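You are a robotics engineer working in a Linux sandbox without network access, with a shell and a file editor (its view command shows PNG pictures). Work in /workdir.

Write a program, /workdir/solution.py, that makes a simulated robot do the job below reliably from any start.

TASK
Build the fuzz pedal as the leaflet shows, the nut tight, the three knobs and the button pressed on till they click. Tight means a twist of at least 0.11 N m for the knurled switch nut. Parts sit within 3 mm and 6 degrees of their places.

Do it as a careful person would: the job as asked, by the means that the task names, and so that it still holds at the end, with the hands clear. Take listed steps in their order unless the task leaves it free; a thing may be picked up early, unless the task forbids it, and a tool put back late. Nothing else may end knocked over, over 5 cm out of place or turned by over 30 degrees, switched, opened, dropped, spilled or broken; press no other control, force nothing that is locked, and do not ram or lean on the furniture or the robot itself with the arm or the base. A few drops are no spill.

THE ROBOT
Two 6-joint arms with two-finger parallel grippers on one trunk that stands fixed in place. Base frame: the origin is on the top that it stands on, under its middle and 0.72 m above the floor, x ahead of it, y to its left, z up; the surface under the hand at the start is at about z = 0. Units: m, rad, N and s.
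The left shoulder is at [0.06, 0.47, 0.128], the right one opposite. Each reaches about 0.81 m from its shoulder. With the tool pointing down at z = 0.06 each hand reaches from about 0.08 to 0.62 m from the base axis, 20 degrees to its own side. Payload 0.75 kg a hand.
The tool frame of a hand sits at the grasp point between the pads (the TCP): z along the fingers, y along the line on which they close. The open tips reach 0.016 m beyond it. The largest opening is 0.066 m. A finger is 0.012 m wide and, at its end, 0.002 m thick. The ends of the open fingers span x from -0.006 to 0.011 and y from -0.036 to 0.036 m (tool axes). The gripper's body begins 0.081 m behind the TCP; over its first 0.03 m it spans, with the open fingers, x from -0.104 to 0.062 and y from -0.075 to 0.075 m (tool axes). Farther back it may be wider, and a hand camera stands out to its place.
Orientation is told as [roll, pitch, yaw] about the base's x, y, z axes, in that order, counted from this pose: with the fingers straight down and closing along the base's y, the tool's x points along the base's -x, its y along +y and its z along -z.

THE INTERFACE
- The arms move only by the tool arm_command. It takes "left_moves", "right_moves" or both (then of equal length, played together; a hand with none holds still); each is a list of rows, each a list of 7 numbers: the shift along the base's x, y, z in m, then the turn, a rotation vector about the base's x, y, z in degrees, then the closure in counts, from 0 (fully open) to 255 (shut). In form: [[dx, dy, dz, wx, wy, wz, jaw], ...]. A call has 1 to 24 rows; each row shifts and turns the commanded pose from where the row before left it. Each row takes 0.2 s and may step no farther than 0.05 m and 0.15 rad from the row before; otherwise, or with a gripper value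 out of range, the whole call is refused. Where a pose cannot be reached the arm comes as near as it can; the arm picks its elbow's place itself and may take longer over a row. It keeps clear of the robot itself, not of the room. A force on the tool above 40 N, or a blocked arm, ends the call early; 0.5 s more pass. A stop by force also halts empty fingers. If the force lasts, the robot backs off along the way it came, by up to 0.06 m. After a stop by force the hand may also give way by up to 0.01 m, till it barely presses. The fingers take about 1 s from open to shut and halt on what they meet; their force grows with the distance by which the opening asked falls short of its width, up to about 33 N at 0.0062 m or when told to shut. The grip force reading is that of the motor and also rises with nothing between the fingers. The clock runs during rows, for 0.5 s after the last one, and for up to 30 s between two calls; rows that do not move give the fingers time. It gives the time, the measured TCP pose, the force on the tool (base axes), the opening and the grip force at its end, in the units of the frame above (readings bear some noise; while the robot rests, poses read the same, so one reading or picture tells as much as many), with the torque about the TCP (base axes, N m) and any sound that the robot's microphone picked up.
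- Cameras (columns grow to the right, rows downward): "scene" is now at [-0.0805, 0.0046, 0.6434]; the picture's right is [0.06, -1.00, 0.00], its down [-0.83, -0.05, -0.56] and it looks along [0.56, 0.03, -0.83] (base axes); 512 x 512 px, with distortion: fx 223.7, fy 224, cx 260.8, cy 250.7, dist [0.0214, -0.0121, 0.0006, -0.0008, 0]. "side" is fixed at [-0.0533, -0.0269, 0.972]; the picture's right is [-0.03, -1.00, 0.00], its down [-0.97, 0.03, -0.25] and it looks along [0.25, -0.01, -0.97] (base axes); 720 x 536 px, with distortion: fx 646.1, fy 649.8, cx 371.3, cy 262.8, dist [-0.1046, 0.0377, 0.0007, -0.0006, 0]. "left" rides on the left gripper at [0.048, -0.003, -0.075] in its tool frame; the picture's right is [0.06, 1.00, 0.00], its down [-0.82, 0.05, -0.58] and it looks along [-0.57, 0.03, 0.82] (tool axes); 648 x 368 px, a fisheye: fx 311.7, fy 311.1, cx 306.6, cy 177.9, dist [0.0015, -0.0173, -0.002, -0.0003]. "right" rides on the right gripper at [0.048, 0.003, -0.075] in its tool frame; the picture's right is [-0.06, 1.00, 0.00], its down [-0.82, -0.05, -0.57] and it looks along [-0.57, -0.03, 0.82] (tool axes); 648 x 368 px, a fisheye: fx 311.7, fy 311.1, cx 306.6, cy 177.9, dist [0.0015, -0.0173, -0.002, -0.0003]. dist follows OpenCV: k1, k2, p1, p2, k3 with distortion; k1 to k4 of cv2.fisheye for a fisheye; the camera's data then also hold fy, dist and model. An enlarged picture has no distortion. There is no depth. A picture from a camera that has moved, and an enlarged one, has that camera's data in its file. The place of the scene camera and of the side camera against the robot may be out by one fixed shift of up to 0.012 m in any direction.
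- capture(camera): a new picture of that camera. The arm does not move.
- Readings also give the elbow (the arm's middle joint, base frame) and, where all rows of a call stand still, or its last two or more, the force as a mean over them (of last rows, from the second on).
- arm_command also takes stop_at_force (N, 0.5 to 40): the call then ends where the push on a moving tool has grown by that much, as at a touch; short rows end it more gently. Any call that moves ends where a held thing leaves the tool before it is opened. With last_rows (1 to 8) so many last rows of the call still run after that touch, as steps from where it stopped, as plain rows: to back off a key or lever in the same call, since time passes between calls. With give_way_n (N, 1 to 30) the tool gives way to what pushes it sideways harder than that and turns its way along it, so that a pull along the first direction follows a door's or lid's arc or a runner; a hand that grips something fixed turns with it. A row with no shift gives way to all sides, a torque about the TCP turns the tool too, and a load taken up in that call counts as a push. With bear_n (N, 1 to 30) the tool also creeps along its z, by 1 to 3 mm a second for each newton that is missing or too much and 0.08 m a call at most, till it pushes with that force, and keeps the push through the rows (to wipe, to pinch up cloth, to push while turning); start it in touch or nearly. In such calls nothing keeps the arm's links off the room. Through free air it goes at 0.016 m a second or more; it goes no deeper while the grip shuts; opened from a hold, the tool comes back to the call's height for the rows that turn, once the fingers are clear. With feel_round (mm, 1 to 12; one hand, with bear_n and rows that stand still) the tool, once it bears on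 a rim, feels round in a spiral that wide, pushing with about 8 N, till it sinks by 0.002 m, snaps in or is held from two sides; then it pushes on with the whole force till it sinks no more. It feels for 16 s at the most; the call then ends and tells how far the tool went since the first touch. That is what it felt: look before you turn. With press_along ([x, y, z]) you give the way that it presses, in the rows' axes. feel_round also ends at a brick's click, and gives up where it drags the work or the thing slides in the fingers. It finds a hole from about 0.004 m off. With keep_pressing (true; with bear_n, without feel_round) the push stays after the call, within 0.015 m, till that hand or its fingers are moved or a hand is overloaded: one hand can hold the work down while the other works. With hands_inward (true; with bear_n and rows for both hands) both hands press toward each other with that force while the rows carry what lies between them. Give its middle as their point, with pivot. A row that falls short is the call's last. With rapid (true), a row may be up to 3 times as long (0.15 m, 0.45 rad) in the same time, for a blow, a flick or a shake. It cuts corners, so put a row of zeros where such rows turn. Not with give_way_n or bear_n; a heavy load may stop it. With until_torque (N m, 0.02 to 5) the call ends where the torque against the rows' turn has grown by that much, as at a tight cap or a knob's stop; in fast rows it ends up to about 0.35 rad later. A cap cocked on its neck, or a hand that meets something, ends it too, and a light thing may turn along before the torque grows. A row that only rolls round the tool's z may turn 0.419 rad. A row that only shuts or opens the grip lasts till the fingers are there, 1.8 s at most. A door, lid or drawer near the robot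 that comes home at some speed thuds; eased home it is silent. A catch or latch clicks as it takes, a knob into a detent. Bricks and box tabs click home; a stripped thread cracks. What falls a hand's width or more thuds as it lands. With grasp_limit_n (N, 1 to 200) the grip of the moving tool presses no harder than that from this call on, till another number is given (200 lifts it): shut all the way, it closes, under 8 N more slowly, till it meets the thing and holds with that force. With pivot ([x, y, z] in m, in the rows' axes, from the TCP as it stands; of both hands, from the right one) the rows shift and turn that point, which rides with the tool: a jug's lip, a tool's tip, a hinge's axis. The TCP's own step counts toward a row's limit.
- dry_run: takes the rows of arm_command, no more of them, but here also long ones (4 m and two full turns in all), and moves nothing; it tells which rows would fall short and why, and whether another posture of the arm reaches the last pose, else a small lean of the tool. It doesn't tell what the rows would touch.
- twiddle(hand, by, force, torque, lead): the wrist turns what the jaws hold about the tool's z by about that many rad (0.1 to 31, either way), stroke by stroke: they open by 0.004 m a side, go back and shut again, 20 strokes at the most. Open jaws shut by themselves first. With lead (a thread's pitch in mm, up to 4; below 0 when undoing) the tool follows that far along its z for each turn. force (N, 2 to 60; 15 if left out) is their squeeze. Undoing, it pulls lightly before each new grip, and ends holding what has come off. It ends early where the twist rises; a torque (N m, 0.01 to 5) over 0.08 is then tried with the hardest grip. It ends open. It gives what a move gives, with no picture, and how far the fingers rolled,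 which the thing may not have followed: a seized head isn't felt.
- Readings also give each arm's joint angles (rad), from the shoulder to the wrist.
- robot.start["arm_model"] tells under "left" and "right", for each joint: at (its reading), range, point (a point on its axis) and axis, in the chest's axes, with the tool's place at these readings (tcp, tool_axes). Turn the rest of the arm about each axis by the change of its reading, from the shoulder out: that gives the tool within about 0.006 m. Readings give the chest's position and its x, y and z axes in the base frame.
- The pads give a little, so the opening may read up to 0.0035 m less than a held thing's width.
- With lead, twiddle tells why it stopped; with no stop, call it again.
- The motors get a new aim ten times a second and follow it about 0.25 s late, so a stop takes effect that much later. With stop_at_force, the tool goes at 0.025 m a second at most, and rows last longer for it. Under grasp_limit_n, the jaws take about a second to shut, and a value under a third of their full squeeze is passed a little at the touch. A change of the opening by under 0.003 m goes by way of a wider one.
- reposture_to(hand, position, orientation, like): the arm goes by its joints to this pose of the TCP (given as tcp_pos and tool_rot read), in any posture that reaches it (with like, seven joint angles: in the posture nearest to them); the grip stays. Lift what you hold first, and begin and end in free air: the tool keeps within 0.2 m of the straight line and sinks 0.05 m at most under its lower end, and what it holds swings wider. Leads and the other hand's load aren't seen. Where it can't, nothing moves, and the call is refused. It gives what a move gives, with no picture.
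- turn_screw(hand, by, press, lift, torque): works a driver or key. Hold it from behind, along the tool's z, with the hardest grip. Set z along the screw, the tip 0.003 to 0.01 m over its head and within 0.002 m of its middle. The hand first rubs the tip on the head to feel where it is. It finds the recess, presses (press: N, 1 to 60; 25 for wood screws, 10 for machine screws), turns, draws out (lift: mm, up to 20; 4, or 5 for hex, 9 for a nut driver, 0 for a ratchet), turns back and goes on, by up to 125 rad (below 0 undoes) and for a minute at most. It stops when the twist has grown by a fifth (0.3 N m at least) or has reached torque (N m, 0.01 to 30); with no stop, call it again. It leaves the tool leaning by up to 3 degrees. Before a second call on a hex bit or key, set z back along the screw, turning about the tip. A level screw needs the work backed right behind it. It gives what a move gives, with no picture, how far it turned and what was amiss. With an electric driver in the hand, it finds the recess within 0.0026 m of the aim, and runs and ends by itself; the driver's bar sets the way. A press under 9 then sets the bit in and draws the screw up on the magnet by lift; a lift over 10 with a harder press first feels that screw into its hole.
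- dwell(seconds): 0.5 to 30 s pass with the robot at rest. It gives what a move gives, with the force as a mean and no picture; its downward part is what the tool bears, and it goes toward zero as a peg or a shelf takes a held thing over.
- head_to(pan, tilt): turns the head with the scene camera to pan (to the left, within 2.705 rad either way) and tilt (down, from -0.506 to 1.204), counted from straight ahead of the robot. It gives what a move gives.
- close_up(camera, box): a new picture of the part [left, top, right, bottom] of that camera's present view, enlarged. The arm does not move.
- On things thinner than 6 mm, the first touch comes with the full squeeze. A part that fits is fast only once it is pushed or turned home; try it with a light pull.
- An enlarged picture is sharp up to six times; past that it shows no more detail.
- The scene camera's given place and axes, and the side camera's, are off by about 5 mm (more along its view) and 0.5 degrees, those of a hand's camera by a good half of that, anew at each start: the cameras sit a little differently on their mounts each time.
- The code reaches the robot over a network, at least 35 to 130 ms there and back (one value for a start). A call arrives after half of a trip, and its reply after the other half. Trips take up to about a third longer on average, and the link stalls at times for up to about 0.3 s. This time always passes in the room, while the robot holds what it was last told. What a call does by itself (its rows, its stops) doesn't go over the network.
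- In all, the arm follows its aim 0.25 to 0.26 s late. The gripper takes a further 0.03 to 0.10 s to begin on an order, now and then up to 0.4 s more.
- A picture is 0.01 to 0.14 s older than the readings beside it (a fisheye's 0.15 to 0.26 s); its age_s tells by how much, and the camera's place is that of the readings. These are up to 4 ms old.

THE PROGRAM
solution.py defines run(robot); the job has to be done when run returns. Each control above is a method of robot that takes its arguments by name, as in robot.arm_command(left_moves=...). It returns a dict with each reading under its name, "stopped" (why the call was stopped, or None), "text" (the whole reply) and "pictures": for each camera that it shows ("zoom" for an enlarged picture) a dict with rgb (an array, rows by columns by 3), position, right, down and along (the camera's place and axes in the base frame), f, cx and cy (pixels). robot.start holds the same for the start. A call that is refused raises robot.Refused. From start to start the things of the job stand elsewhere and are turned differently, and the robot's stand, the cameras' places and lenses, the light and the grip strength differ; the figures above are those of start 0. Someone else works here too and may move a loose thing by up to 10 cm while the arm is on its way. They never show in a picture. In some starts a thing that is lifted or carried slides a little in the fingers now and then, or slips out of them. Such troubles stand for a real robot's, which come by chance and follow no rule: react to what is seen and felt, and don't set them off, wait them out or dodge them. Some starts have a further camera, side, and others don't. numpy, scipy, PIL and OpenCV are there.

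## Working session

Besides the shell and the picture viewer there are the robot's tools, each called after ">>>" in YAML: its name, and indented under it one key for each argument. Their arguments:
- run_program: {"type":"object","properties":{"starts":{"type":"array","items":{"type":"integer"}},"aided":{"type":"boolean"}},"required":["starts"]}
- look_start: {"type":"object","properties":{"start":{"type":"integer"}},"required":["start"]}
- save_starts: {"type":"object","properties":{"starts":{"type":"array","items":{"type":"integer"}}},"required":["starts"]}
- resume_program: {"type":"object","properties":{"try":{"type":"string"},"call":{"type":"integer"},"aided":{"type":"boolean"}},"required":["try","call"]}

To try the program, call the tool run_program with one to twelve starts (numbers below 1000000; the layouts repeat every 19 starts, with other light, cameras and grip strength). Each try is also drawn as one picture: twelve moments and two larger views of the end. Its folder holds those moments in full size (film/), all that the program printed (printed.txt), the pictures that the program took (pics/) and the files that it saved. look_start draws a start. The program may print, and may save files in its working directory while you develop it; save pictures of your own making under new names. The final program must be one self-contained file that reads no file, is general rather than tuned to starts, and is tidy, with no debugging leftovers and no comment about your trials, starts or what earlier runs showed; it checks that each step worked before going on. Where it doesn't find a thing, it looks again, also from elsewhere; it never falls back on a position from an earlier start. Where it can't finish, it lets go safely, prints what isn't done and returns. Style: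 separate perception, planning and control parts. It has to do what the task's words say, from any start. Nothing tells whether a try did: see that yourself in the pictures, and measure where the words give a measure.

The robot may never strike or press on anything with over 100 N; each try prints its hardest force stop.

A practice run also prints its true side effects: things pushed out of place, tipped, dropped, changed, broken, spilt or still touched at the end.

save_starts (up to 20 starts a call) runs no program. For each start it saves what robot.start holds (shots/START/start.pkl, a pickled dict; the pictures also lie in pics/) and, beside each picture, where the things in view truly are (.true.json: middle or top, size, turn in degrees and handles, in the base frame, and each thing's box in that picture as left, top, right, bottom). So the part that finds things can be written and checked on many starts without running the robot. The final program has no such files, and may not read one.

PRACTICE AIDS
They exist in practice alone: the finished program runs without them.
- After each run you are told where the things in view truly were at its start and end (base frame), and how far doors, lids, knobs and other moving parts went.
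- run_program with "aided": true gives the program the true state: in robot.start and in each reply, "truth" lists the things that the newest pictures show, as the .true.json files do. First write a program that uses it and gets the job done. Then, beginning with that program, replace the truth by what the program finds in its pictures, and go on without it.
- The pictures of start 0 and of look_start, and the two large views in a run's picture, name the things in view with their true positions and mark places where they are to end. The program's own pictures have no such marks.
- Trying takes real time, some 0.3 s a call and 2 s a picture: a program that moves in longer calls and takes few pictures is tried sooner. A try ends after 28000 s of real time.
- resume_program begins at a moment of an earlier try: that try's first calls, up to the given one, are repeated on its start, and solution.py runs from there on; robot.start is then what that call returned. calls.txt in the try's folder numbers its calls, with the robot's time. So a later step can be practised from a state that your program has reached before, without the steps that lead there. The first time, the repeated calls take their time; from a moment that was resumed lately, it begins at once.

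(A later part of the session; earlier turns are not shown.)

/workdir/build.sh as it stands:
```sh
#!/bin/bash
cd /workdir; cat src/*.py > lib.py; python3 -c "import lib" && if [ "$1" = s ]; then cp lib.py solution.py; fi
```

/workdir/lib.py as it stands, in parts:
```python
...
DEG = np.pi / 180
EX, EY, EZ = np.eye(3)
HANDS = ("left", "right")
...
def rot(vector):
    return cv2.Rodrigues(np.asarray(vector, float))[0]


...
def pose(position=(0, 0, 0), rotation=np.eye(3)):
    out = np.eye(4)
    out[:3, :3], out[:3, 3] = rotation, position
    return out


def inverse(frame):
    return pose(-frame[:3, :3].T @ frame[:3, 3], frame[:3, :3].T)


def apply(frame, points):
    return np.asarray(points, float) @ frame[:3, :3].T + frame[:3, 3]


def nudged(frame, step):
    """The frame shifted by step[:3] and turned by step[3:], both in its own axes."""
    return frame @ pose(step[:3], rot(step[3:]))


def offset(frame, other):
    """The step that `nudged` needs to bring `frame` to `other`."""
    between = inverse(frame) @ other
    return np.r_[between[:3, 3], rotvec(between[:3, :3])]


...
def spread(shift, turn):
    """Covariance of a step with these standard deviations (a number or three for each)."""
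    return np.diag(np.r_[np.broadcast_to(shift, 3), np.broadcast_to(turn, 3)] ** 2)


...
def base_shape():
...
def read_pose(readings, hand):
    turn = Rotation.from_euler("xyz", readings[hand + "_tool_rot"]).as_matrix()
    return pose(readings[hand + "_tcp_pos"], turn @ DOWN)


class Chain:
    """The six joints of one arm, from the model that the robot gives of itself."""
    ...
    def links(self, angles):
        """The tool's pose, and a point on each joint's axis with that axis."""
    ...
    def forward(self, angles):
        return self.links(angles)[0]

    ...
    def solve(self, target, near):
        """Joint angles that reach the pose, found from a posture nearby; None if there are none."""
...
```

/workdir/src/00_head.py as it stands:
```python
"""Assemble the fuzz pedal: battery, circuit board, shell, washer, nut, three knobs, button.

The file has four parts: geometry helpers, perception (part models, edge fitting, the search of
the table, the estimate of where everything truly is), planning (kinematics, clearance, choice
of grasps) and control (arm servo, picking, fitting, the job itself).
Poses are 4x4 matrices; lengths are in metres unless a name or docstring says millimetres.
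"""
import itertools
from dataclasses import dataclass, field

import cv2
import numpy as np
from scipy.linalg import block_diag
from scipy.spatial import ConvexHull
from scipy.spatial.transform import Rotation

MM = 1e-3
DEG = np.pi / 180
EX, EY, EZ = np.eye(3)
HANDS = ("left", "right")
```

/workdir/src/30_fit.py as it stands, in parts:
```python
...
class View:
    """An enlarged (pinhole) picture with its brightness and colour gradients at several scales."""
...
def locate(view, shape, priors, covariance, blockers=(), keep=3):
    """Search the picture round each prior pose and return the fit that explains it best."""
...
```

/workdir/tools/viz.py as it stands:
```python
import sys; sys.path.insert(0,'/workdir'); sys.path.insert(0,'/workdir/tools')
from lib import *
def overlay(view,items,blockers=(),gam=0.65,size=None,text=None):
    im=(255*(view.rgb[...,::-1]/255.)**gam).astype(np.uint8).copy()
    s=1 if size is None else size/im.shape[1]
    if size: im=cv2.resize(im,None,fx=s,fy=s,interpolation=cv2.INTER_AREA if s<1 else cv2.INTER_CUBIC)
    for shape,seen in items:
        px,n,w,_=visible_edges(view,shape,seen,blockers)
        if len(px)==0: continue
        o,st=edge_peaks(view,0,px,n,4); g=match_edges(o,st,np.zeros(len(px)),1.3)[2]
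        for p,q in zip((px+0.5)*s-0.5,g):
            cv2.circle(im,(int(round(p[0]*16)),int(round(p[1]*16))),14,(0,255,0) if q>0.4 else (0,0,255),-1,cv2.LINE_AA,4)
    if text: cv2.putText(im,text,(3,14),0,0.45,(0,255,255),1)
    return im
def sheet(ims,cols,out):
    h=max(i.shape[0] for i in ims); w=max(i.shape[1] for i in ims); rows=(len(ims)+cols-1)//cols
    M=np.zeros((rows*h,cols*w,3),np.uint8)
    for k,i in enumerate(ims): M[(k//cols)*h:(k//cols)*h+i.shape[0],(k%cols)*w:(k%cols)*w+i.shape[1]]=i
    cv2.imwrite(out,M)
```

```bash
cd /workdir/tools; cat > an1.py <<'EOF'
from viz import *
import pickle,time
np.set_printoptions(linewidth=200,suppress=True)
R='/workdir/runs/007_start8/'
L=pickle.load(open(R+'log.pkl','rb'))['log']; S=pickle.load(open(R+'start.pkl','rb')); steps=pickle.load(open(R+'steps.pkl','rb'))
CH={h:Chain(S,h) for h in HANDS}; ch=CH['right']
for j in range(6):
    rows=[(q,ch.solve(read_pose(st,'right'),q),np.array(st['right_joint angles'])[ch.used],st) for k,q,st in steps if k==j]; q0=steps[0][1]
    print(j,'cmd ',np.array([(r[0]-q0)[j] for r in rows]).__mul__(1000).round().astype(int)); print(j,'meas',np.array([(r[1]-q0)[j] for r in rows]).__mul__(1000).round(1))
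    print('   others at end',((rows[-1][1]-rows[-1][0])*1000).round(1),' IK-read',((rows[-1][1]-rows[-1][2])*1000).round(1))
sh=base_shape(); out=[]; t0=time.time()
for e in L:
    if not e['tag']: continue
    t=[x for x in e['truth'] if x['name']=='pedal base'][0]; W=pose(np.array(t['centre'])-[0,0,.029],rot(EZ*t['yaw']*DEG))
    v=View(e['pic']); f=locate(v,sh,[inverse(v.frame)@W],spread(.008,.04))
    h=e['cam']; q=CH[h].solve(read_pose(e['st'],h),np.array(e['st'][h+'_joint angles'])[CH[h].used])
    out.append(dict(h=h,tag=e['tag'],q=q,cam=v.frame,fit=f,st=e['st'],W=W))
print(time.time()-t0,[round(float(o['fit'].score),2) for o in out])
pickle.dump((out,CH),open('/workdir/v/an1.pkl','wb'))
EOF
python3 an1.py
```

```text
0 cmd  [  0   4   8  12  16  12   8   4   0  -4  -8 -12 -16 -20 -24 -20 -16 -12  -8  -4]Traceback (most recent call last):
  File "/workdir/tools/an1.py", line 9, in <module>
    print(j,'cmd ',np.array([(r[0]-q0)[j] for r in rows]).__mul__(1000).round().astype(int)); print(j,'meas',np.array([(r[1]-q0)[j] for r in rows]).__mul__(1000).round(1))
                                                                                                                        ~~~~^~~
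TypeError: unsupported operand type(s) for -: 'NoneType' and 'float'
```

```bash
cd /workdir/tools; python3 - <<'EOF'
s=open('an1.py').read()
s=s.replace("ch.solve(read_pose(st,'right'),q),","np.array(st['right_joint angles'])[ch.used],").replace("q=CH[h].solve(read_pose(e['st'],h),np.array(e['st'][h+'_joint angles'])[CH[h].used])","q=np.array(e['st'][h+'_joint angles'])[CH[h].used]")
s=s.replace(",' IK-read',((rows[-1][1]-rows[-1][2])*1000).round(1)",",' FK-read',(offset(ch.forward(rows[-1][1]),read_pose(rows[-1][3],'right'))*1000).round(1), rows[-1][1]")
open('an1.py','w').write(s)
EOF
python3 an1.py; cat > an2.py <<'EOF'
from viz import *
import pickle
from scipy.optimize import least_squares
np.set_printoptions(linewidth=200,suppress=True)
out,CH=pickle.load(open('/workdir/v/an1.pkl','rb'))
for h in HANDS:
    O=[o for o in out if o['h']==h and o['fit'].score>0.55]; ch=CH[h]
    for o in O:
        T=read_pose(o['st'],h); q=ch.solve(T,o['q']); o['q2']=q if q is not None and abs(q-o['q']).max()<.003 else o['q']
    X0=inverse(read_pose(O[0]['st'],h))@O[0]['cam']; W0=O[0]['W']
    def grav(q):
        T,p,a=ch.links(q); masses=[(0.5*(p[1]+p[2]),1.2,1),(0.5*(p[2]+p[4]),1.0,2),(p[5],0.4,4),(apply(T,[0,0,-.11]),0.7,5)]
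        return np.array([sum(a[j]@np.cross(c-p[j],[0,0,-9.81*m]) for c,m,l in masses if l>=j) for j in range(6)])
    G=np.array([grav(o['q2']) for o in O])
    for mode in ('offs','offs+compl','offs+compl+geom'):
        def res(x,full=False):
            r=[]; 
            W=W0@pose([x[0],x[1],0],rot(EZ*x[2])); X=nudged(X0,x[3:9])
            for o,g in zip(O,G):
                q=o['q2']+x[9:15]+(x[15:21]*g if 'compl' in mode else 0)
                T=ch.forward(q)
                if 'geom' in mode: T=pose(x[21:24],rot(x[24:27]))@T
                e=offset(T@X@inverse(X0),W@inverse(o['fit'].seen)@inverse(X0)); r.append(e)
            r=np.array(r)
            if full: return r
            return np.r_[(r/[.0005,.0005,.0005,.003,.003,.003]).ravel(),x[:3]/[.0005,.0005,.006],x[3:9]/[.003,.003,.003,.005,.005,.005],x[9:15]/.04,x[15:21]/[.01,.01,.01,.05,.05,.05],x[21:24]/.003,x[24:27]/.005]
        x=least_squares(res,np.zeros(27)).x; r=res(x,True)
        print(h,mode,'rms',(r.std(0)*1000).round(2),'mount',(x[3:9]*1000).round(1),'offs',(x[9:15]*1000).round(1),'compl',(x[15:21]*1000).round(1),(x[21:]*1000).round(1))
    for o,e in zip(O,r):
        if h=='right': print(o['tag'],(e*1000).round(1),o['q2'].round(3),np.array(o['st'][h+'_force']))
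EOF
python3 an2.py
```

```text
0 cmd  [  0   4   8  12  16  12   8   4   0  -4  -8 -12 -16 -20 -24 -20 -16 -12  -8  -4]
0 meas [ -2.3  -2.3   2.7   8.7   9.7  11.7   6.7   6.7   1.7  -4.3  -9.3 -10.3 -16.3 -19.3 -23.3 -23.3 -21.3 -17.3 -12.3  -9.3]
   others at end [ -5.3   1.2  55.5   1.1 -23.4   1.7]  FK-read [-0.3  0.1  0.6  0.   0.6 -0.8] [ 1.122  1.009  0.349 -0.03   1.775  0.264]
1 cmd  [  4   8  12  16  20  16  12   8   4   0  -4  -8 -12 -16 -20 -16 -12  -8  -4   0]
1 meas [ -0.8   8.2   8.2  17.2  20.2  18.2  13.2  18.2  15.2  18.2  13.2  17.2  15.2   3.2 -26.8 -21.8 -21.8 -12.8 -19.8 -14.8]
   others at end [ -1.3 -14.8  38.5   1.1 -11.4   2.7]  FK-read [-0.5 -0.2  0.4  0.8 -0.1  0.7] [ 1.126  0.993  0.332 -0.03   1.787  0.265]
2 cmd  [  4   8  12  16  20  16  12   8   4   0  -4  -8 -12 -16 -20 -16 -12  -8  -4   0]
2 meas [ 52.5  48.5  59.5  67.5  59.5  43.5  25.5  73.5  55.5 -35.5   8.5  22.5 -14.5  -3.5 -33.5  27.5  66.5  83.5  92.5 -12.5]
   others at end [ -1.3  10.2 -12.5   3.1  14.6   2.7]  FK-read [-0.2  0.1 -0.7 -0.2 -0.7  0.4] [ 1.126  1.018  0.281 -0.028  1.813  0.265]
3 cmd  [  8  16  24  32  40  32  24  16   8   0  -8 -16 -24 -32 -40 -32 -24 -16  -8   0]
3 meas [  3.1  12.1  21.1  26.1  34.1  34.1  29.1  17.1  17.1  10.1  -5.9  -8.9 -19.9 -29.9 -36.9 -36.9 -24.9 -13.9  -6.9  -5.9]
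   others at end [-1.3 25.2  3.5 -5.9  6.6  1.7]  FK-read [-0.5  0.2 -0.2  0.1 -2.5  0.8] [ 1.126  1.033  0.297 -0.037  1.805  0.264]
4 cmd  [  8  16  24  32  40  32  24  16   8   0  -8 -16 -24 -32 -40 -32 -24 -16  -8   0]
4 meas [  2.6  -4.4  25.6  21.6  35.6  25.6   4.6   6.6   7.6  13.6  14.6 -28.4 -54.4 -54.4 -28.4 -49.4 -25.4 -37.4 -26.4  13.6]
   others at end [-1.3 11.2 -9.5  3.1 13.6  1.7]  FK-read [-0.4 -0.  -0.3  0.  -1.6  1.5] [ 1.126  1.019  0.284 -0.028  1.812  0.264]
5 cmd  [  8  16  24  32  40  32  24  16   8   0  -8 -16 -24 -32 -40 -32 -24 -16  -8   0]
5 meas [  6.7  11.7  21.7  28.7  39.7  34.7  32.7  20.7  13.7   6.7  -2.3  -9.3 -19.3 -28.3 -35.3 -30.3 -28.3 -18.3  -9.3  -2.3]
   others at end [ -1.3  11.2  39.5   0.1 -14.4  -2.3]  FK-read [-0.3  0.   0.2  0.3 -0.1 -0.3] [ 1.126  1.019  0.333 -0.031  1.784  0.26 ]
14.54111385345459 [0.73, 0.81, 0.81, 0.78, 0.8, 0.74, 0.8, 0.79, 0.79, 0.78, 0.77, 0.81, 0.8, 0.76, 0.78, 0.79, 0.78, 0.76, 0.78, 0.78, 0.78, 0.75, 0.78, 0.8, 0.8, 0.8, 0.8, 0.79, 0.78, 0.79, 0.78, 0.77, 0.79, 0.79, 0.79, 0.75, 0.77, 0.78, 0.79, 0.78, 0.8, 0.79, 0.78, 0.78, 0.79, 0.79, 0.8, 0.8, 0.79, 0.79, 0.78, 0.8, 0.85, 0.76, 0.8, 0.83, 0.78, 0.8, 0.83, 0.8, 0.8, 0.81, 0.81, 0.77]
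left offs rms [0.75 0.68 0.85 3.26 5.45 1.6 ] mount [0.7 2.2 3.  4.5 3.4 3.2] offs [ -5.9  14.6 -11.2 -14.9  40.  -49.2] compl [0. 0. 0. 0. 0. 0.] [0. 0. 0. 0. 0. 0.]
left offs+compl rms [0.76 0.73 0.63 3.03 4.41 2.58] mount [0.9 3.9 0.6 2.7 2.6 2.6] offs [ -5.9  32.7 -28.5 -15.2  34.6 -47.6] compl [  0.   -1.1   3.5 -21.5 -18.7  -0.5] [0. 0. 0. 0. 0. 0.]
left offs+compl+geom rms [0.73 0.66 0.56 2.6  3.82 1.55] mount [1.  3.6 0.6 3.7 2.2 2.3] offs [ -1.4   7.   -7.9 -17.7  47.6 -48.8] compl [  0.    0.1  -0.2 -13.1 -15.7  -0.1] [ 3.6 -1.8 -5.7 -3.1  0.3 -5. ]
right offs rms [0.71 0.5  1.93 3.66 5.31 1.99] mount [-2.3 -2.4  2.  -8.6  4.4  3.5] offs [-28.9 -13.8  10.3  70.3   8.    3.3] compl [0. 0. 0. 0. 0. 0.] [0. 0. 0. 0. 0. 0.]
right offs+compl rms [0.68 0.51 1.91 3.04 5.05 2.29] mount [-2.3 -3.4  3.5 -9.   3.6  3. ] offs [-29.4 -29.9 -76.6  71.3  15.3   3.7] compl [-0.   1.4 16.9 15.8 12.9 -0.4] [0. 0. 0. 0. 0. 0.]
right offs+compl+geom rms [0.62 0.51 1.88 3.22 4.82 2.3 ] mount [-2.1 -2.   3.1 -6.1  4.4  3.5] offs [-29.3   2.6 -86.5  75.5   5.9   3.8] compl [ 0.  -0.1 17.2  8.4 15.8 -0. ] [-1.5 -4.9  3.2 -3.3 -5.  -3.2]
pose [-0.5  0.9  0.2  6.8 -5.5 -6. ] [ 1.203  0.667  1.089 -0.18   1.199  0.066] [ 7.3 19.8 -0.6]
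pose [ -1.8  -1.   -2.7   2.9 -17.5   3.6] [ 1.168  1.028  0.26  -0.103  1.82  -0.236] [-3.2 -5.5  1. ]
pose [ 0.6 -0.6  5.9  1.1  3.1 -0.1] [ 1.168  1.03   0.286 -0.099  1.815 -0.234] [-3.7 -8.7 -0.6]
pose [-0.1  0.3 -0.2 -2.1 11.1 -1.6] [ 0.943  0.628  1.162  0.402  1.176 -0.932] [ 8.6 12.  -2.7]
pose [-0.1 -0.1  0.2  0.8  3.8  0.1] [ 1.141  0.812  0.645 -0.054  1.612 -0.642] [-10.8 -23.6  -5.6]
pose [  0.5   0.9  -0.2  10.6 -10.4   0.9] [ 1.311  0.829  0.683 -0.349  1.593  1.566] [ -4.9 -17.4  -2.3]
pose [-0.5  0.6 -0.5  7.6  9.3 -1.2] [ 0.991  0.679  0.873  0.239  1.513 -0.178] [1.1 3.2 2.8]
pose [-2.1  0.3 -3.2  2.1 -7.5  6.3] [ 1.051  1.019  0.256  0.143  1.886 -0.171] [-4.1 -6.6 -0.1]
pose [-0.8  1.  -4.4  4.9 -2.4  0.3] [1.051 1.033 0.271 0.134 1.876 0.016] [ 5.4  7.7 -0.9]
pose [-0.6  0.   1.5  4.2  8.8  4.8] [1.051 1.031 0.281 0.134 1.874 0.026] [-1.7 -3.4 -4.8]
pose [ 0.2  0.2  0.2  2.8 -7.7 -4.9] [1.112 0.644 1.024 0.029 1.296 0.044] [10.6 20.4  2.2]
pose [-0.8 -0.3  0.2 -0.8 -0.1  1.8] [ 1.124  1.021  0.246 -0.009  1.861  0.234] [-3.8 -7.2  0.7]
pose [-0.7  0.1  0.3  7.2  8.6 -5. ] [1.02  0.95  0.517 0.231 1.681 1.206] [17.1 28.4  2.3]
pose [-0.1  0.6 -0.2  0.7  3.1 -0.8] [ 1.     0.557  1.238  0.294  1.099 -0.896] [11.8 18.4 -0.6]
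j0 [0.7 0.1 1.4 2.5 2.6 0.2] [ 1.141  1.021  0.309 -0.028  1.799  0.264] [-2.4 -6.  -4. ]
j0 [ 0.4  1.5 -0.1 -0.6 -1.4 -0.3] [ 1.138  1.021  0.288 -0.03   1.81   0.258] [2.5 6.3 1.9]
j0 [ 0.1 -0.8  0.3  1.2 -2.4  0.2] [ 1.133  0.995  0.379 -0.031  1.759  0.262] [11.8 23.8  0.7]
j0 [-0.7  0.4 -1.5 -3.9 -0.6 -4.6] [ 1.108  1.016  0.339 -0.031  1.778  0.264] [ 8.6 17.4 -2.2]
j0 [-0.  -1.3  1.3 -2.3  1.4  2.2] [ 1.11   1.023  0.274 -0.03   1.817  0.265] [-3.5 -7.3 -0.6]
j0 [-1.1 -0.7 -4.6 -4.1 -3.8 -0.7] [ 1.119  1.012  0.349 -0.03   1.775  0.264] [ 9.5 17.7 -1.1]
j1 [ 0.1  0.1 -0.1 -3.4 -1.7 -0.3] [ 1.122  1.028  0.302 -0.03   1.803  0.265] [ -4.7 -10.4   0.8]
j1 [ 1.1  0.2 -0.  -0.9  2.4 -0.1] [ 1.122  1.021  0.344 -0.03   1.778  0.265] [ 7.6 14.9  0.2]
j1 [-0.1  0.8 -2.5 -4.5 -4.3 -3.8] [ 1.122  1.023  0.323 -0.03   1.791  0.264] [ 7.4 15.5 -0.1]
j1 [ 0.4 -0.5  1.9  0.2  3.8  1.1] [ 1.126  0.981  0.368 -0.031  1.765  0.265] [10.9 21.9  0.6]
j1 [ 0.7 -0.4  0.7 -1.   1.2  1.1] [ 1.126  0.987  0.337 -0.031  1.78   0.266] [2.1 2.4 0.8]
j1 [ 0.3 -0.4  0.1 -1.1 -0.6  1.5] [ 1.126  0.988  0.349 -0.03   1.775  0.265] [ 5.2 10.6  3.4]
j2 [ 0.2 -0.4  0.6  0.6 -0.3  1.8] [ 1.126  0.993  0.353 -0.031  1.782  0.265] [2.5 5.8 3.6]
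j2 [ 1.1 -0.2  2.1  0.3  3.7  1.3] [ 1.125  1.006  0.318 -0.032  1.802  0.265] [ -7.4 -14.9  -2.8]
j2 [ 0.5 -0.6  0.5 -1.5 -0.3  1. ] [ 1.126  1.009  0.349 -0.031  1.78   0.265] [-2.6 -4.  -5.5]
j2 [-0.3 -0.5  0.9 -0.5  3.1  1.7] [ 1.126  1.026  0.26  -0.028  1.813  0.265] [-2.  -6.2 -0.7]
j2 [-0.3 -0.3  0.1 -0.9 -1.3  0.4] [ 1.126  1.     0.36  -0.028  1.761  0.265] [10.7 22.3  1.2]
j2 [-0.  -0.3  0.3 -2.7 -2.  -0.3] [ 1.126  0.99   0.386 -0.028  1.751  0.265] [12.5 25.6  1.3]
j3 [ 0.5  0.3 -0.1 -0.9 -0.3 -0.9] [1.126 1.012 0.328 0.003 1.787 0.267] [ 7.3 15.1  0.5]
j3 [ 0.3  0.1  0.7 -0.6  1.4  1.6] [ 1.126  1.014  0.309 -0.002  1.798  0.265] [2.  5.3 0.8]
j3 [ 0.4  0.   1.8 -1.4  3.1  1.4] [ 1.126  1.018  0.284 -0.014  1.81   0.262] [ -5.2 -11.8  -0.5]
j3 [ 0.2  0.3  0.  -4.  -3.4 -0.8] [ 1.126  1.012  0.347 -0.068  1.777  0.267] [10.9 20.6  0.7]
j3 [-0.2 -0.2  0.3 -3.4 -2.3  1.2] [ 1.126  1.035  0.278 -0.056  1.813  0.262] [ 4.  10.3 -0.3]
j3 [ 0.  -0.2  1.4 -1.6  0.8  0.4] [ 1.126  1.033  0.293 -0.038  1.805  0.264] [ 6.9 13.6  0. ]
j4 [0.6 0.1 0.8 0.6 0.1 1.5] [ 1.126  1.023  0.309 -0.028  1.834  0.264] [-3.4 -5.9 -4.4]
j4 [ 0.3 -0.1  0.9  1.6 -0.4 -0.2] [ 1.126  1.016  0.339 -0.028  1.804  0.266] [ 6.1 13.1 -1.6]
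j4 [ 0.6 -0.1  0.3 -0.1  1.9  1.3] [ 1.126  1.019  0.311 -0.03   1.806  0.264] [1.5 3.3 0.2]
j4 [-0.3  0.3 -6.7 -4.7 -6.8  0.1] [ 1.126  1.028  0.288 -0.03   1.77   0.264] [ 2.7  6.8 -0.6]
j4 [ 0.1  0.   0.2 -2.6  0.1  0.4] [ 1.126  1.025  0.311 -0.03   1.773  0.264] [-2.4 -5.6 -4.6]
j4 [ 0.4  0.   0.6 -3.1  0.2  0.1] [ 1.126  1.016  0.337 -0.03   1.772  0.264] [-1.2 -3.5 -5.9]
j5 [ 0.2 -0.1 -1.4 -0.1 -1.1 -4.2] [ 1.126  1.016  0.323 -0.028  1.791  0.302] [ 7.4 14.9  0.6]
j5 [ 0.4 -0.1  0.9 -2.   1.4 -0.7] [ 1.126  1.014  0.328 -0.028  1.787  0.295] [ 6.8 14.5  0.4]
j5 [ 0.4 -0.1  0.8 -1.4  1.1  0.2] [ 1.126  0.997  0.344 -0.03   1.778  0.276] [ 0.8  2.8 -0.3]
j5 [ 0.4 -0.2  0.9 -0.9  0.6  1.4] [ 1.126  1.004  0.312 -0.03   1.799  0.227] [-1.5 -2.4  1.4]
j5 [-0.5 -0.1  1.1 -1.3  3.2 -0.7] [ 1.126  1.031  0.253 -0.03   1.829  0.234] [-3.4 -9.5  0.3]
j5 [-0.3  0.  -0.7 -2.4  1.7 -2.8] [ 1.126  1.026  0.318 -0.03   1.789  0.253] [ 7.6 16.6 -1.6]
```

```bash
cd /workdir && ls && ls src tools runs && wc -l src/* tools/* && cat build.sh && cat src/00_head.py src/10_geometry.py src/20_shape.py
```

```text
__pycache__
build.sh
lib.py
pics
runs
shots
solution.py
src
start0
tools
v
runs:
002_start0
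003_start1
003_start2
003_start3
004_start0
005_start0
006_start7
007_start8

src:
00_head.py
10_geometry.py
20_shape.py
25_parts.py
30_fit.py
50_kinematics.py

tools:
__pycache__
an1.py
an2.py
calib0.py
calib1.py
dev.py
fing.py
mont.py
pshapes.py
viz.py
     22 src/00_head.py
     79 src/10_geometry.py
    116 src/20_shape.py
     76 src/25_parts.py
    201 src/30_fit.py
     57 src/50_kinematics.py
      0 tools/__pycache__
     19 tools/an1.py
     30 tools/an2.py
     29 tools/calib0.py
     42 tools/calib1.py
     73 tools/dev.py
     43 tools/fing.py
     14 tools/mont.py
     36 tools/pshapes.py
     19 tools/viz.py
    856 totalwc: tools/__pycache__: Is a directory
```

```bash
cd /workdir && cat src/25_parts.py src/30_fit.py src/50_kinematics.py
```

```text
# Part frames have their origin in the middle of the underside, with z up. The base's switch is at
# its -y end; the battery's terminals face its +x; a knob's pointer lies along its +y.
SWITCH = (0, -39)
SHAFTS = {"red": (-16, 40), "cream": (16, 40), "blue": (0, 16)}


def base_shape():
    shape = Shape(2.0)
    shape.box((-28.6, 28.6), (-55.6, 55.6), (0, 3.9), side=0, foot=0.4)
    for y in (-25, 5):
        shape.box((-19.9, 19.9), (y - 0.72, y + 0.72), (3.9, 7.7), crease=0)
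    for sign in (-1, 1):
        shape.box((sign * 25.7 - 0.72, sign * 25.7 + 0.72), (-17.9, -2.1), (3.9, 7.7), crease=0)
        shape.cone(sign * 19, 14, (3.9, 9.9), 3.9)
        shape.cone(sign * 19, 14, (9.9, 16), 2, top=0, foot=0)
        shape.cone(sign * 19, 14, (16, 20), (2, 0.7), top=0, foot=0)
    shape.box((-19.9, 19.9), (44.3, 49.2), (3.9, 9.9), top=0.6, side=0.6, foot=0.6)
    shape.box((-8.8, 8.8), (SWITCH[1] - 8.8, SWITCH[1] + 8.8), (3.9, 30), crease=0.2)
    shape.cone(*SWITCH, (30, 43.5), 5.8, top=0.5, foot=0)
    shape.cone(*SWITCH, (43.5, 55.2), 4, foot=0, crease=0)
    shape.cone(*SWITCH, (55.2, 58), (4, 1.5), top=0, side=0.5, foot=0)
    return shape


def battery_shape():
    shape = Shape(1.3)
    shape.box((-22.8, 22.8), (-12.62, 12.62), (0.35, 16.6), crease=0.1)
    shape.rectangle((9.4, 21.3), (-11.2, 11.2), 17.3)
    return shape


def board_shape():
    shape = Shape(1.3)
    shape.box((-24.4, 24.4), (-21.9, 21.9), (0.1, 1.5), side=0, crease=0.1)
    for sign in (-1, 1):
        shape.ring(sign * 19, -16, 1.5, 2.58)
    for x, y in SHAFTS.values():
        shape.cone(x, y - 30, (1.5, 20.05), 7.8, crease=0.2)
        shape.cone(x, y - 30, (20.05, 31.7), 3, top=0.7, foot=0.5, crease=0)
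        shape.cone(x, y - 30, (31.7, 33.8), (3, 1.05), top=0.5, side=0.5, foot=0, crease=0)
    return shape


def shell_shape():
    shape = Shape(2.0)
    shape.box((-29, 29), (-56, 56), (0, 29), crease=0.6)
    shape.ring(*SWITCH, 29, 6.53)
    for x, y in SHAFTS.values():
        shape.ring(x, y, 29, 3.97)
    return shape


def ring_shape(outer, inner, height):
    shape = Shape(0.8)
    shape.cone(0, 0, (0, height), outer, crease=0.7)
    shape.ring(0, 0, height, inner)
    return shape


def button_shape():
    shape = Shape(0.8)
    shape.cone(0, 0, (0, 10.8), 12)
    shape.ring(0, 0, 8, 12, weight=0.2, face=-EZ)
    return shape


def knob_shape(pointer=True):
    shape = Shape(0.8)
    shape.cone(0, 0, (0, 14.4), 8.45, crease=0.2)
    shape.cone(0, 0, (14.4, 16), (8.45, 7), foot=0, crease=0.2)
    shape.ring(0, 0, 10.1, 8.45, weight=0.2, face=-EZ)
    if pointer:
        shape.rectangle((-0.82, 0.82), (0, 7), 16.2, weight=2)
    return shape


# ======================================================================================
# Perception: fitting a model's edges to a picture
# ======================================================================================

class View:
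    """An enlarged (pinhole) picture with its brightness and colour gradients at several scales."""

    CHANNELS = np.array([[0.33, 0.45, 0.22], [0.9, -0.9, 0.0], [0.35, 0.35, -0.7]], np.float32)

    def __init__(self, picture):
        self.rgb = picture["rgb"]
        self.f, self.centre = float(picture["f"]), np.array([picture["cx"], picture["cy"]], float)
        self.size = np.array(self.rgb.shape[1::-1])
        self.frame = camera_frame(picture)
        self._levels = {}

    def project(self, points):
        return self.centre + self.f * points[:, :2] / np.maximum(points[:, 2:], 1e-4)

    def ray(self, pixels):
        pixels = np.atleast_2d(pixels)
        return np.c_[(pixels - self.centre) / self.f, np.ones(len(pixels))]

    def level(self, level):
        """Gradients along x and y and the local brightness of the picture halved `level` times."""
        if level not in self._levels:
            image = cv2.transform(self.rgb.astype(np.float32), self.CHANNELS)
            for _ in range(level):
                image = cv2.pyrDown(image)
            image = cv2.GaussianBlur(image, (0, 0), 0.7)
            slopes = [cv2.Sobel(image, cv2.CV_32F, dx, 1 - dx, scale=0.125) for dx in (1, 0)]
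            self._levels[level] = (*slopes, cv2.GaussianBlur(image[..., 0], (0, 0), 2.0) + 12)
        return self._levels[level]

    def oriented(self, level):
        """Edge strength for each of eight directions of the edge's normal, slightly widened."""
        if ("oriented", level) not in self._levels:
            gx, gy, light = self.level(level)
            xx, yy, xy = (gx * gx).sum(2), (gy * gy).sum(2), (gx * gy).sum(2)
            maps = []
            for angle in np.arange(8) * np.pi / 8:
                cos, sin = np.float32(np.cos(angle)), np.float32(np.sin(angle))
                across = cos * cos * xx + 2 * cos * sin * xy + sin * sin * yy
                power = np.maximum(across - 3 * (xx + yy - across), 0) / light ** 2
                strength = power / (power + np.float32(0.045 ** 2))
                maps.append(cv2.GaussianBlur(strength, (0, 0), 0.8) - 0.6 * cv2.blur(strength, (9, 9)))
            self._levels["oriented", level] = maps
        return self._levels["oriented", level]


def camera_frame(picture):
    left, _, right = np.linalg.svd(np.array([picture["right"], picture["down"], picture["along"]], float).T)
    return pose(picture["position"], left @ right)


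def visible_edges(view, shape, seen, blockers):
    """Pixels, normals, weights and pose derivatives of the edges in sight.

    `seen` is the part's pose in the camera frame; `blockers` lists (shape, pose in the camera
    frame, margin) of whatever may stand in front of it.
    """
    eye = inverse(seen)[:3, 3]
    points, tangents, weights = shape.edges(eye)
    in_camera = apply(seen, points)
    pixels = view.project(in_camera)
    keep = (weights > 0) & (in_camera[:, 2] > 0.02) & np.all((pixels > 4) & (pixels < view.size - 5), 1)
    keep[keep] = ~shape.hides(points[keep], eye, -0.12 * MM)
    for other, frame, margin in blockers:
        back = inverse(frame)
        keep[keep] = ~other.hides(apply(back, in_camera[keep]), back[:3, 3], margin)
    points, in_camera, pixels = points[keep], in_camera[keep], pixels[keep]
    along = (view.project(in_camera + 1e-4 * tangents[keep] @ seen[:3, :3].T) - pixels) * in_camera[:, 2:] / view.f / 1e-4
    normals = unit(np.c_[-along[:, 1], along[:, 0]])
    depth = in_camera[:, 2:]
    by_shift = view.f / depth * np.c_[normals, -(normals * in_camera[:, :2]).sum(1) / depth[:, 0]] @ seen[:3, :3]
    weights = weights[keep] * np.clip(np.linalg.norm(along, axis=1), 0, 1)
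    return pixels, normals, weights, np.c_[by_shift, np.cross(points, by_shift)]


def edge_peaks(view, level, pixels, normals, reach):
    """Offsets (in full-size pixels) and strengths of the edges found along each normal."""
    scale = 2 ** level
    steps = np.arange(-reach - 1, reach + 2, dtype=np.float32)
    tangents = np.c_[normals[:, 1], -normals[:, 0]]
    grid = (pixels[:, None, None] / scale + steps[None, :, None, None] * normals[:, None, None]
            + np.array([-2.0, 0, 2.0])[None, None, :, None] * tangents[:, None, None])
    grid = grid.reshape(len(pixels), -1, 2).astype(np.float32)
    gx, gy, light = (cv2.remap(image, grid, None, cv2.INTER_LINEAR, borderMode=cv2.BORDER_REPLICATE)
                     .reshape(len(pixels), len(steps), 3, -1).mean(2) for image in view.level(level))
    nx, ny = normals[:, 0, None, None], normals[:, 1, None, None]
    across, along = ((gx * nx + gy * ny) ** 2).sum(2), ((gx * ny - gy * nx) ** 2).sum(2)
    size = np.sqrt(across)
    before, here, after = size[:, :-2], size[:, 1:-1], size[:, 2:]
    around = np.minimum(np.roll(size, 3, 1), np.roll(size, -3, 1))[:, 1:-1]
    power = np.maximum((here - 0.7 * np.minimum(around, here)) ** 2 - 4 * along[:, 1:-1], 0)
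    strength = ((here >= before) & (here > after)) * np.sqrt(power) / light[:, 1:-1, 0]
    offsets = steps[1:-1] + np.clip(0.5 * (before - after) / np.minimum(before - 2 * here + after, -1e-6), -0.5, 0.5)
    return offsets * scale, strength


@dataclass
class Fit:
    seen: np.ndarray            # the part's pose in the camera frame
    information: np.ndarray     # what the picture alone says about a step of that pose
    score: float                # share of the expected edges that were found
    support: float              # weight of the edges found


def match_edges(offsets, strength, predicted, width):
    """Where each sample's edge most likely lies, how sure that is, and how well it is met."""
    near = np.exp(-0.5 * ((offsets - predicted[:, None]) / width) ** 2)
    power = strength ** 2
    votes = near * power / (power + 0.08 ** 2)
    total = votes.sum(1) + 1e-9
    return (votes * offsets).sum(1) / total, total / (total + 0.1), (near * power / (power + 0.03 ** 2)).max(1)


def refine(view, shape, seen, prior, covariance, blockers=(), levels=(2, 1, 0, 0)):
    """Pull the pose onto the picture's edges, from coarse to fine, held near the prior pose."""
    stiffness = np.linalg.inv(covariance)
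    fit = Fit(seen, np.zeros((6, 6)), 0.0, 0.0)
    for level in levels:
        pixels, normals, weights, slopes = visible_edges(view, shape, fit.seen, blockers)
        if len(pixels) < 12:
            return Fit(fit.seen, np.zeros((6, 6)), 0.0, 0.0)
        offsets, strength = edge_peaks(view, level, pixels, normals, 7)
        error, step = offset(prior, fit.seen), np.zeros(6)
        noise = np.hypot(0.5 * 2 ** level, 0.06 * MM * view.f / np.linalg.norm(fit.seen[:3, 3]))
        worth = weights * min(1.0, 40 / weights.sum()) / noise ** 2
        for width in np.array([2.6, 2.6, 1.9, 1.9, 1.4, 1.4, 1.1, 1.1]) * 2 ** level:
            target, sure, _ = match_edges(offsets, strength, slopes @ step, width)
            information = slopes.T @ (slopes * (sure * worth)[:, None])
            step = np.linalg.solve(information + stiffness, slopes.T @ (sure * worth * target) - stiffness @ error)
        found = match_edges(offsets, strength, slopes @ step, 1.3 * 2 ** level)[2] @ weights
        fit = Fit(nudged(fit.seen, step), information, found / weights.sum(), found)
    return fit


def slide(view, shape, seen, radius, level, blockers=()):
    """The best shift of the model across the picture within `radius` pixels: (score, shifted pose)."""
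    pixels, normals, weights, _ = visible_edges(view, shape, seen, blockers)
    if len(pixels) < 12:
        return -1.0, seen
    every = max(1, len(pixels) // 140)
    pixels, normals, weights = pixels[::every], normals[::every], weights[::every]
    scale = 2 ** level
    reach = int(np.ceil(radius / scale))
    maps = view.oriented(level)
    height, width = maps[0].shape
    bins = np.round(np.arctan2(normals[:, 1], normals[:, 0]) / (np.pi / 8)).astype(int) % 8
    total = np.zeros((2 * reach + 1, 2 * reach + 1), np.float32)
    for (u, v), direction, weight in zip(np.round(pixels / scale).astype(int) - reach, bins, weights.astype(np.float32)):
        u0, v0, u1, v1 = max(u, 0), max(v, 0), min(u + 2 * reach + 1, width), min(v + 2 * reach + 1, height)
        total[v0 - v:v1 - v, u0 - u:u1 - u] += weight * maps[direction][v0:v1, u0:u1]
    row, column = np.unravel_index(np.argmax(total), total.shape)
    middle = pixels.mean(0)
    old, new = unit(view.ray([middle, middle + scale * np.array([column - reach, row - reach])]))
    return total[row, column] / (weights.sum() + 3), pose(rotation=rot(np.cross(old, new))) @ seen


def guesses(view, shape, prior, covariance, blockers, level):
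    """Poses round the prior that differ in the model's size and turn, spaced to suit the level."""
    _, normals, weights, slopes = visible_edges(view, shape, prior, blockers)
    if len(weights) < 12:
        return [prior]
    root = np.linalg.cholesky(covariance)
    scale = np.sqrt(weights / weights.sum())[:, None]
    moves = scale * slopes @ root
    moves -= scale * normals @ np.linalg.lstsq(scale * normals, moves, rcond=None)[0]
    _, sizes, ways = np.linalg.svd(moves, full_matrices=False)
    spacing = 1.5 * 2 ** level
    while np.prod(2 * (counts := np.floor(2.5 * sizes / spacing + 0.3).astype(int)) + 1) > 80:
        spacing *= 1.15
    steps = [np.array(index) * spacing / np.maximum(sizes, 1e-6)
             for index in itertools.product(*(range(-n, n + 1) for n in counts))]
    return [nudged(prior, root @ ways.T @ step) for step in steps if step @ step < 12]


def locate(view, shape, priors, covariance, blockers=(), keep=3):
    """Search the picture round each prior pose and return the fit that explains it best."""
    middle = shape.middle()
    per_metre = view.f / max(np.linalg.norm(apply(priors[0], middle)), 0.03)
    to_middle = carried_over(pose(middle))[:3]
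    across = priors[0][:3, :3] @ to_middle
    across -= np.outer(unit(apply(priors[0], middle)), unit(apply(priors[0], middle)) @ across)
    radius = 3 * np.sqrt(np.linalg.eigvalsh(across @ covariance @ across.T)[-1]) * per_metre + 8
    size = np.ptp(shape.corners(), axis=0).max() * per_metre
    level = int(np.clip(np.log2(size / 45), 0, 2))
    tried = [(*slide(view, shape, guess, radius, level, blockers), prior)
             for prior in priors for guess in guesses(view, shape, prior, covariance, blockers, level)]
    tried.sort(key=lambda entry: -entry[0])
    levels = (*range(level, 0, -1), 0, 0)
    stiffness = np.linalg.inv(covariance)
    fits = []
    for _, start, prior in tried[:keep]:
        fit = refine(view, shape, start, prior, covariance, blockers, (level, *levels))
        error = offset(prior, fit.seen)
        fits.append((fit.support / (fit.support / max(fit.score, 1e-6) + 8) - 0.002 * error @ stiffness @ error, fit))
    return max(fits, key=lambda entry: entry[0])[1]


# ======================================================================================
# Planning: kinematics
# ======================================================================================

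DOWN = np.diag([-1.0, 1.0, -1.0])


def read_pose(readings, hand):
    turn = Rotation.from_euler("xyz", readings[hand + "_tool_rot"]).as_matrix()
    return pose(readings[hand + "_tcp_pos"], turn @ DOWN)


class Chain:
    """The six joints of one arm, from the model that the robot gives of itself."""

    def __init__(self, start, hand):
        model = start["arm_model"][hand]
        self.used = [k for k, axis in enumerate(model["axis"]) if np.any(axis)]
        chest = pose(start["chest position"], np.array(start["chest axes"]).T)
        self.zero = np.array(model["at"])[self.used]
        self.low, self.high = np.array(model["range"])[self.used].T
        self.points = apply(chest, np.array(model["point"])[self.used])
        self.axes = unit(np.array(model["axis"])[self.used]) @ chest[:3, :3].T
        left, _, right = np.linalg.svd(np.array(model["tool_axes"]).T)
        self.tool = chest @ pose(model["tcp"], left @ right)

    def links(self, angles):
        """The tool's pose, and a point on each joint's axis with that axis."""
        turn, shift = np.eye(3), np.zeros(3)
        points, axes = np.zeros((6, 3)), np.zeros((6, 3))
        for k, change in enumerate(angles - self.zero):
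            points[k], axes[k] = turn @ self.points[k] + shift, turn @ self.axes[k]
            turn = turn @ rot(self.axes[k] * change)
            shift = points[k] - turn @ self.points[k]
        return pose(shift, turn) @ self.tool, points, axes

    def forward(self, angles):
        return self.links(angles)[0]

    def jacobian(self, angles):
        """The tool's pose, and its step (in its own axes) for a turn of each joint."""
        tool, points, axes = self.links(angles)
        return tool, np.c_[np.cross(axes, tool[:3, 3] - points) @ tool[:3, :3], axes @ tool[:3, :3]].T

    def solve(self, target, near):
        """Joint angles that reach the pose, found from a posture nearby; None if there are none."""
        angles = np.array(near, float)
        for _ in range(40):
            tool, slopes = self.jacobian(angles)
            error = offset(tool, target)
            if np.abs(error).max() < 1e-6:
                return angles
            step = np.linalg.solve(slopes.T @ slopes + 1e-7 * np.eye(6), slopes.T @ error)
            angles += step * min(1.0, 0.5 / np.abs(step).max())
        return None
```

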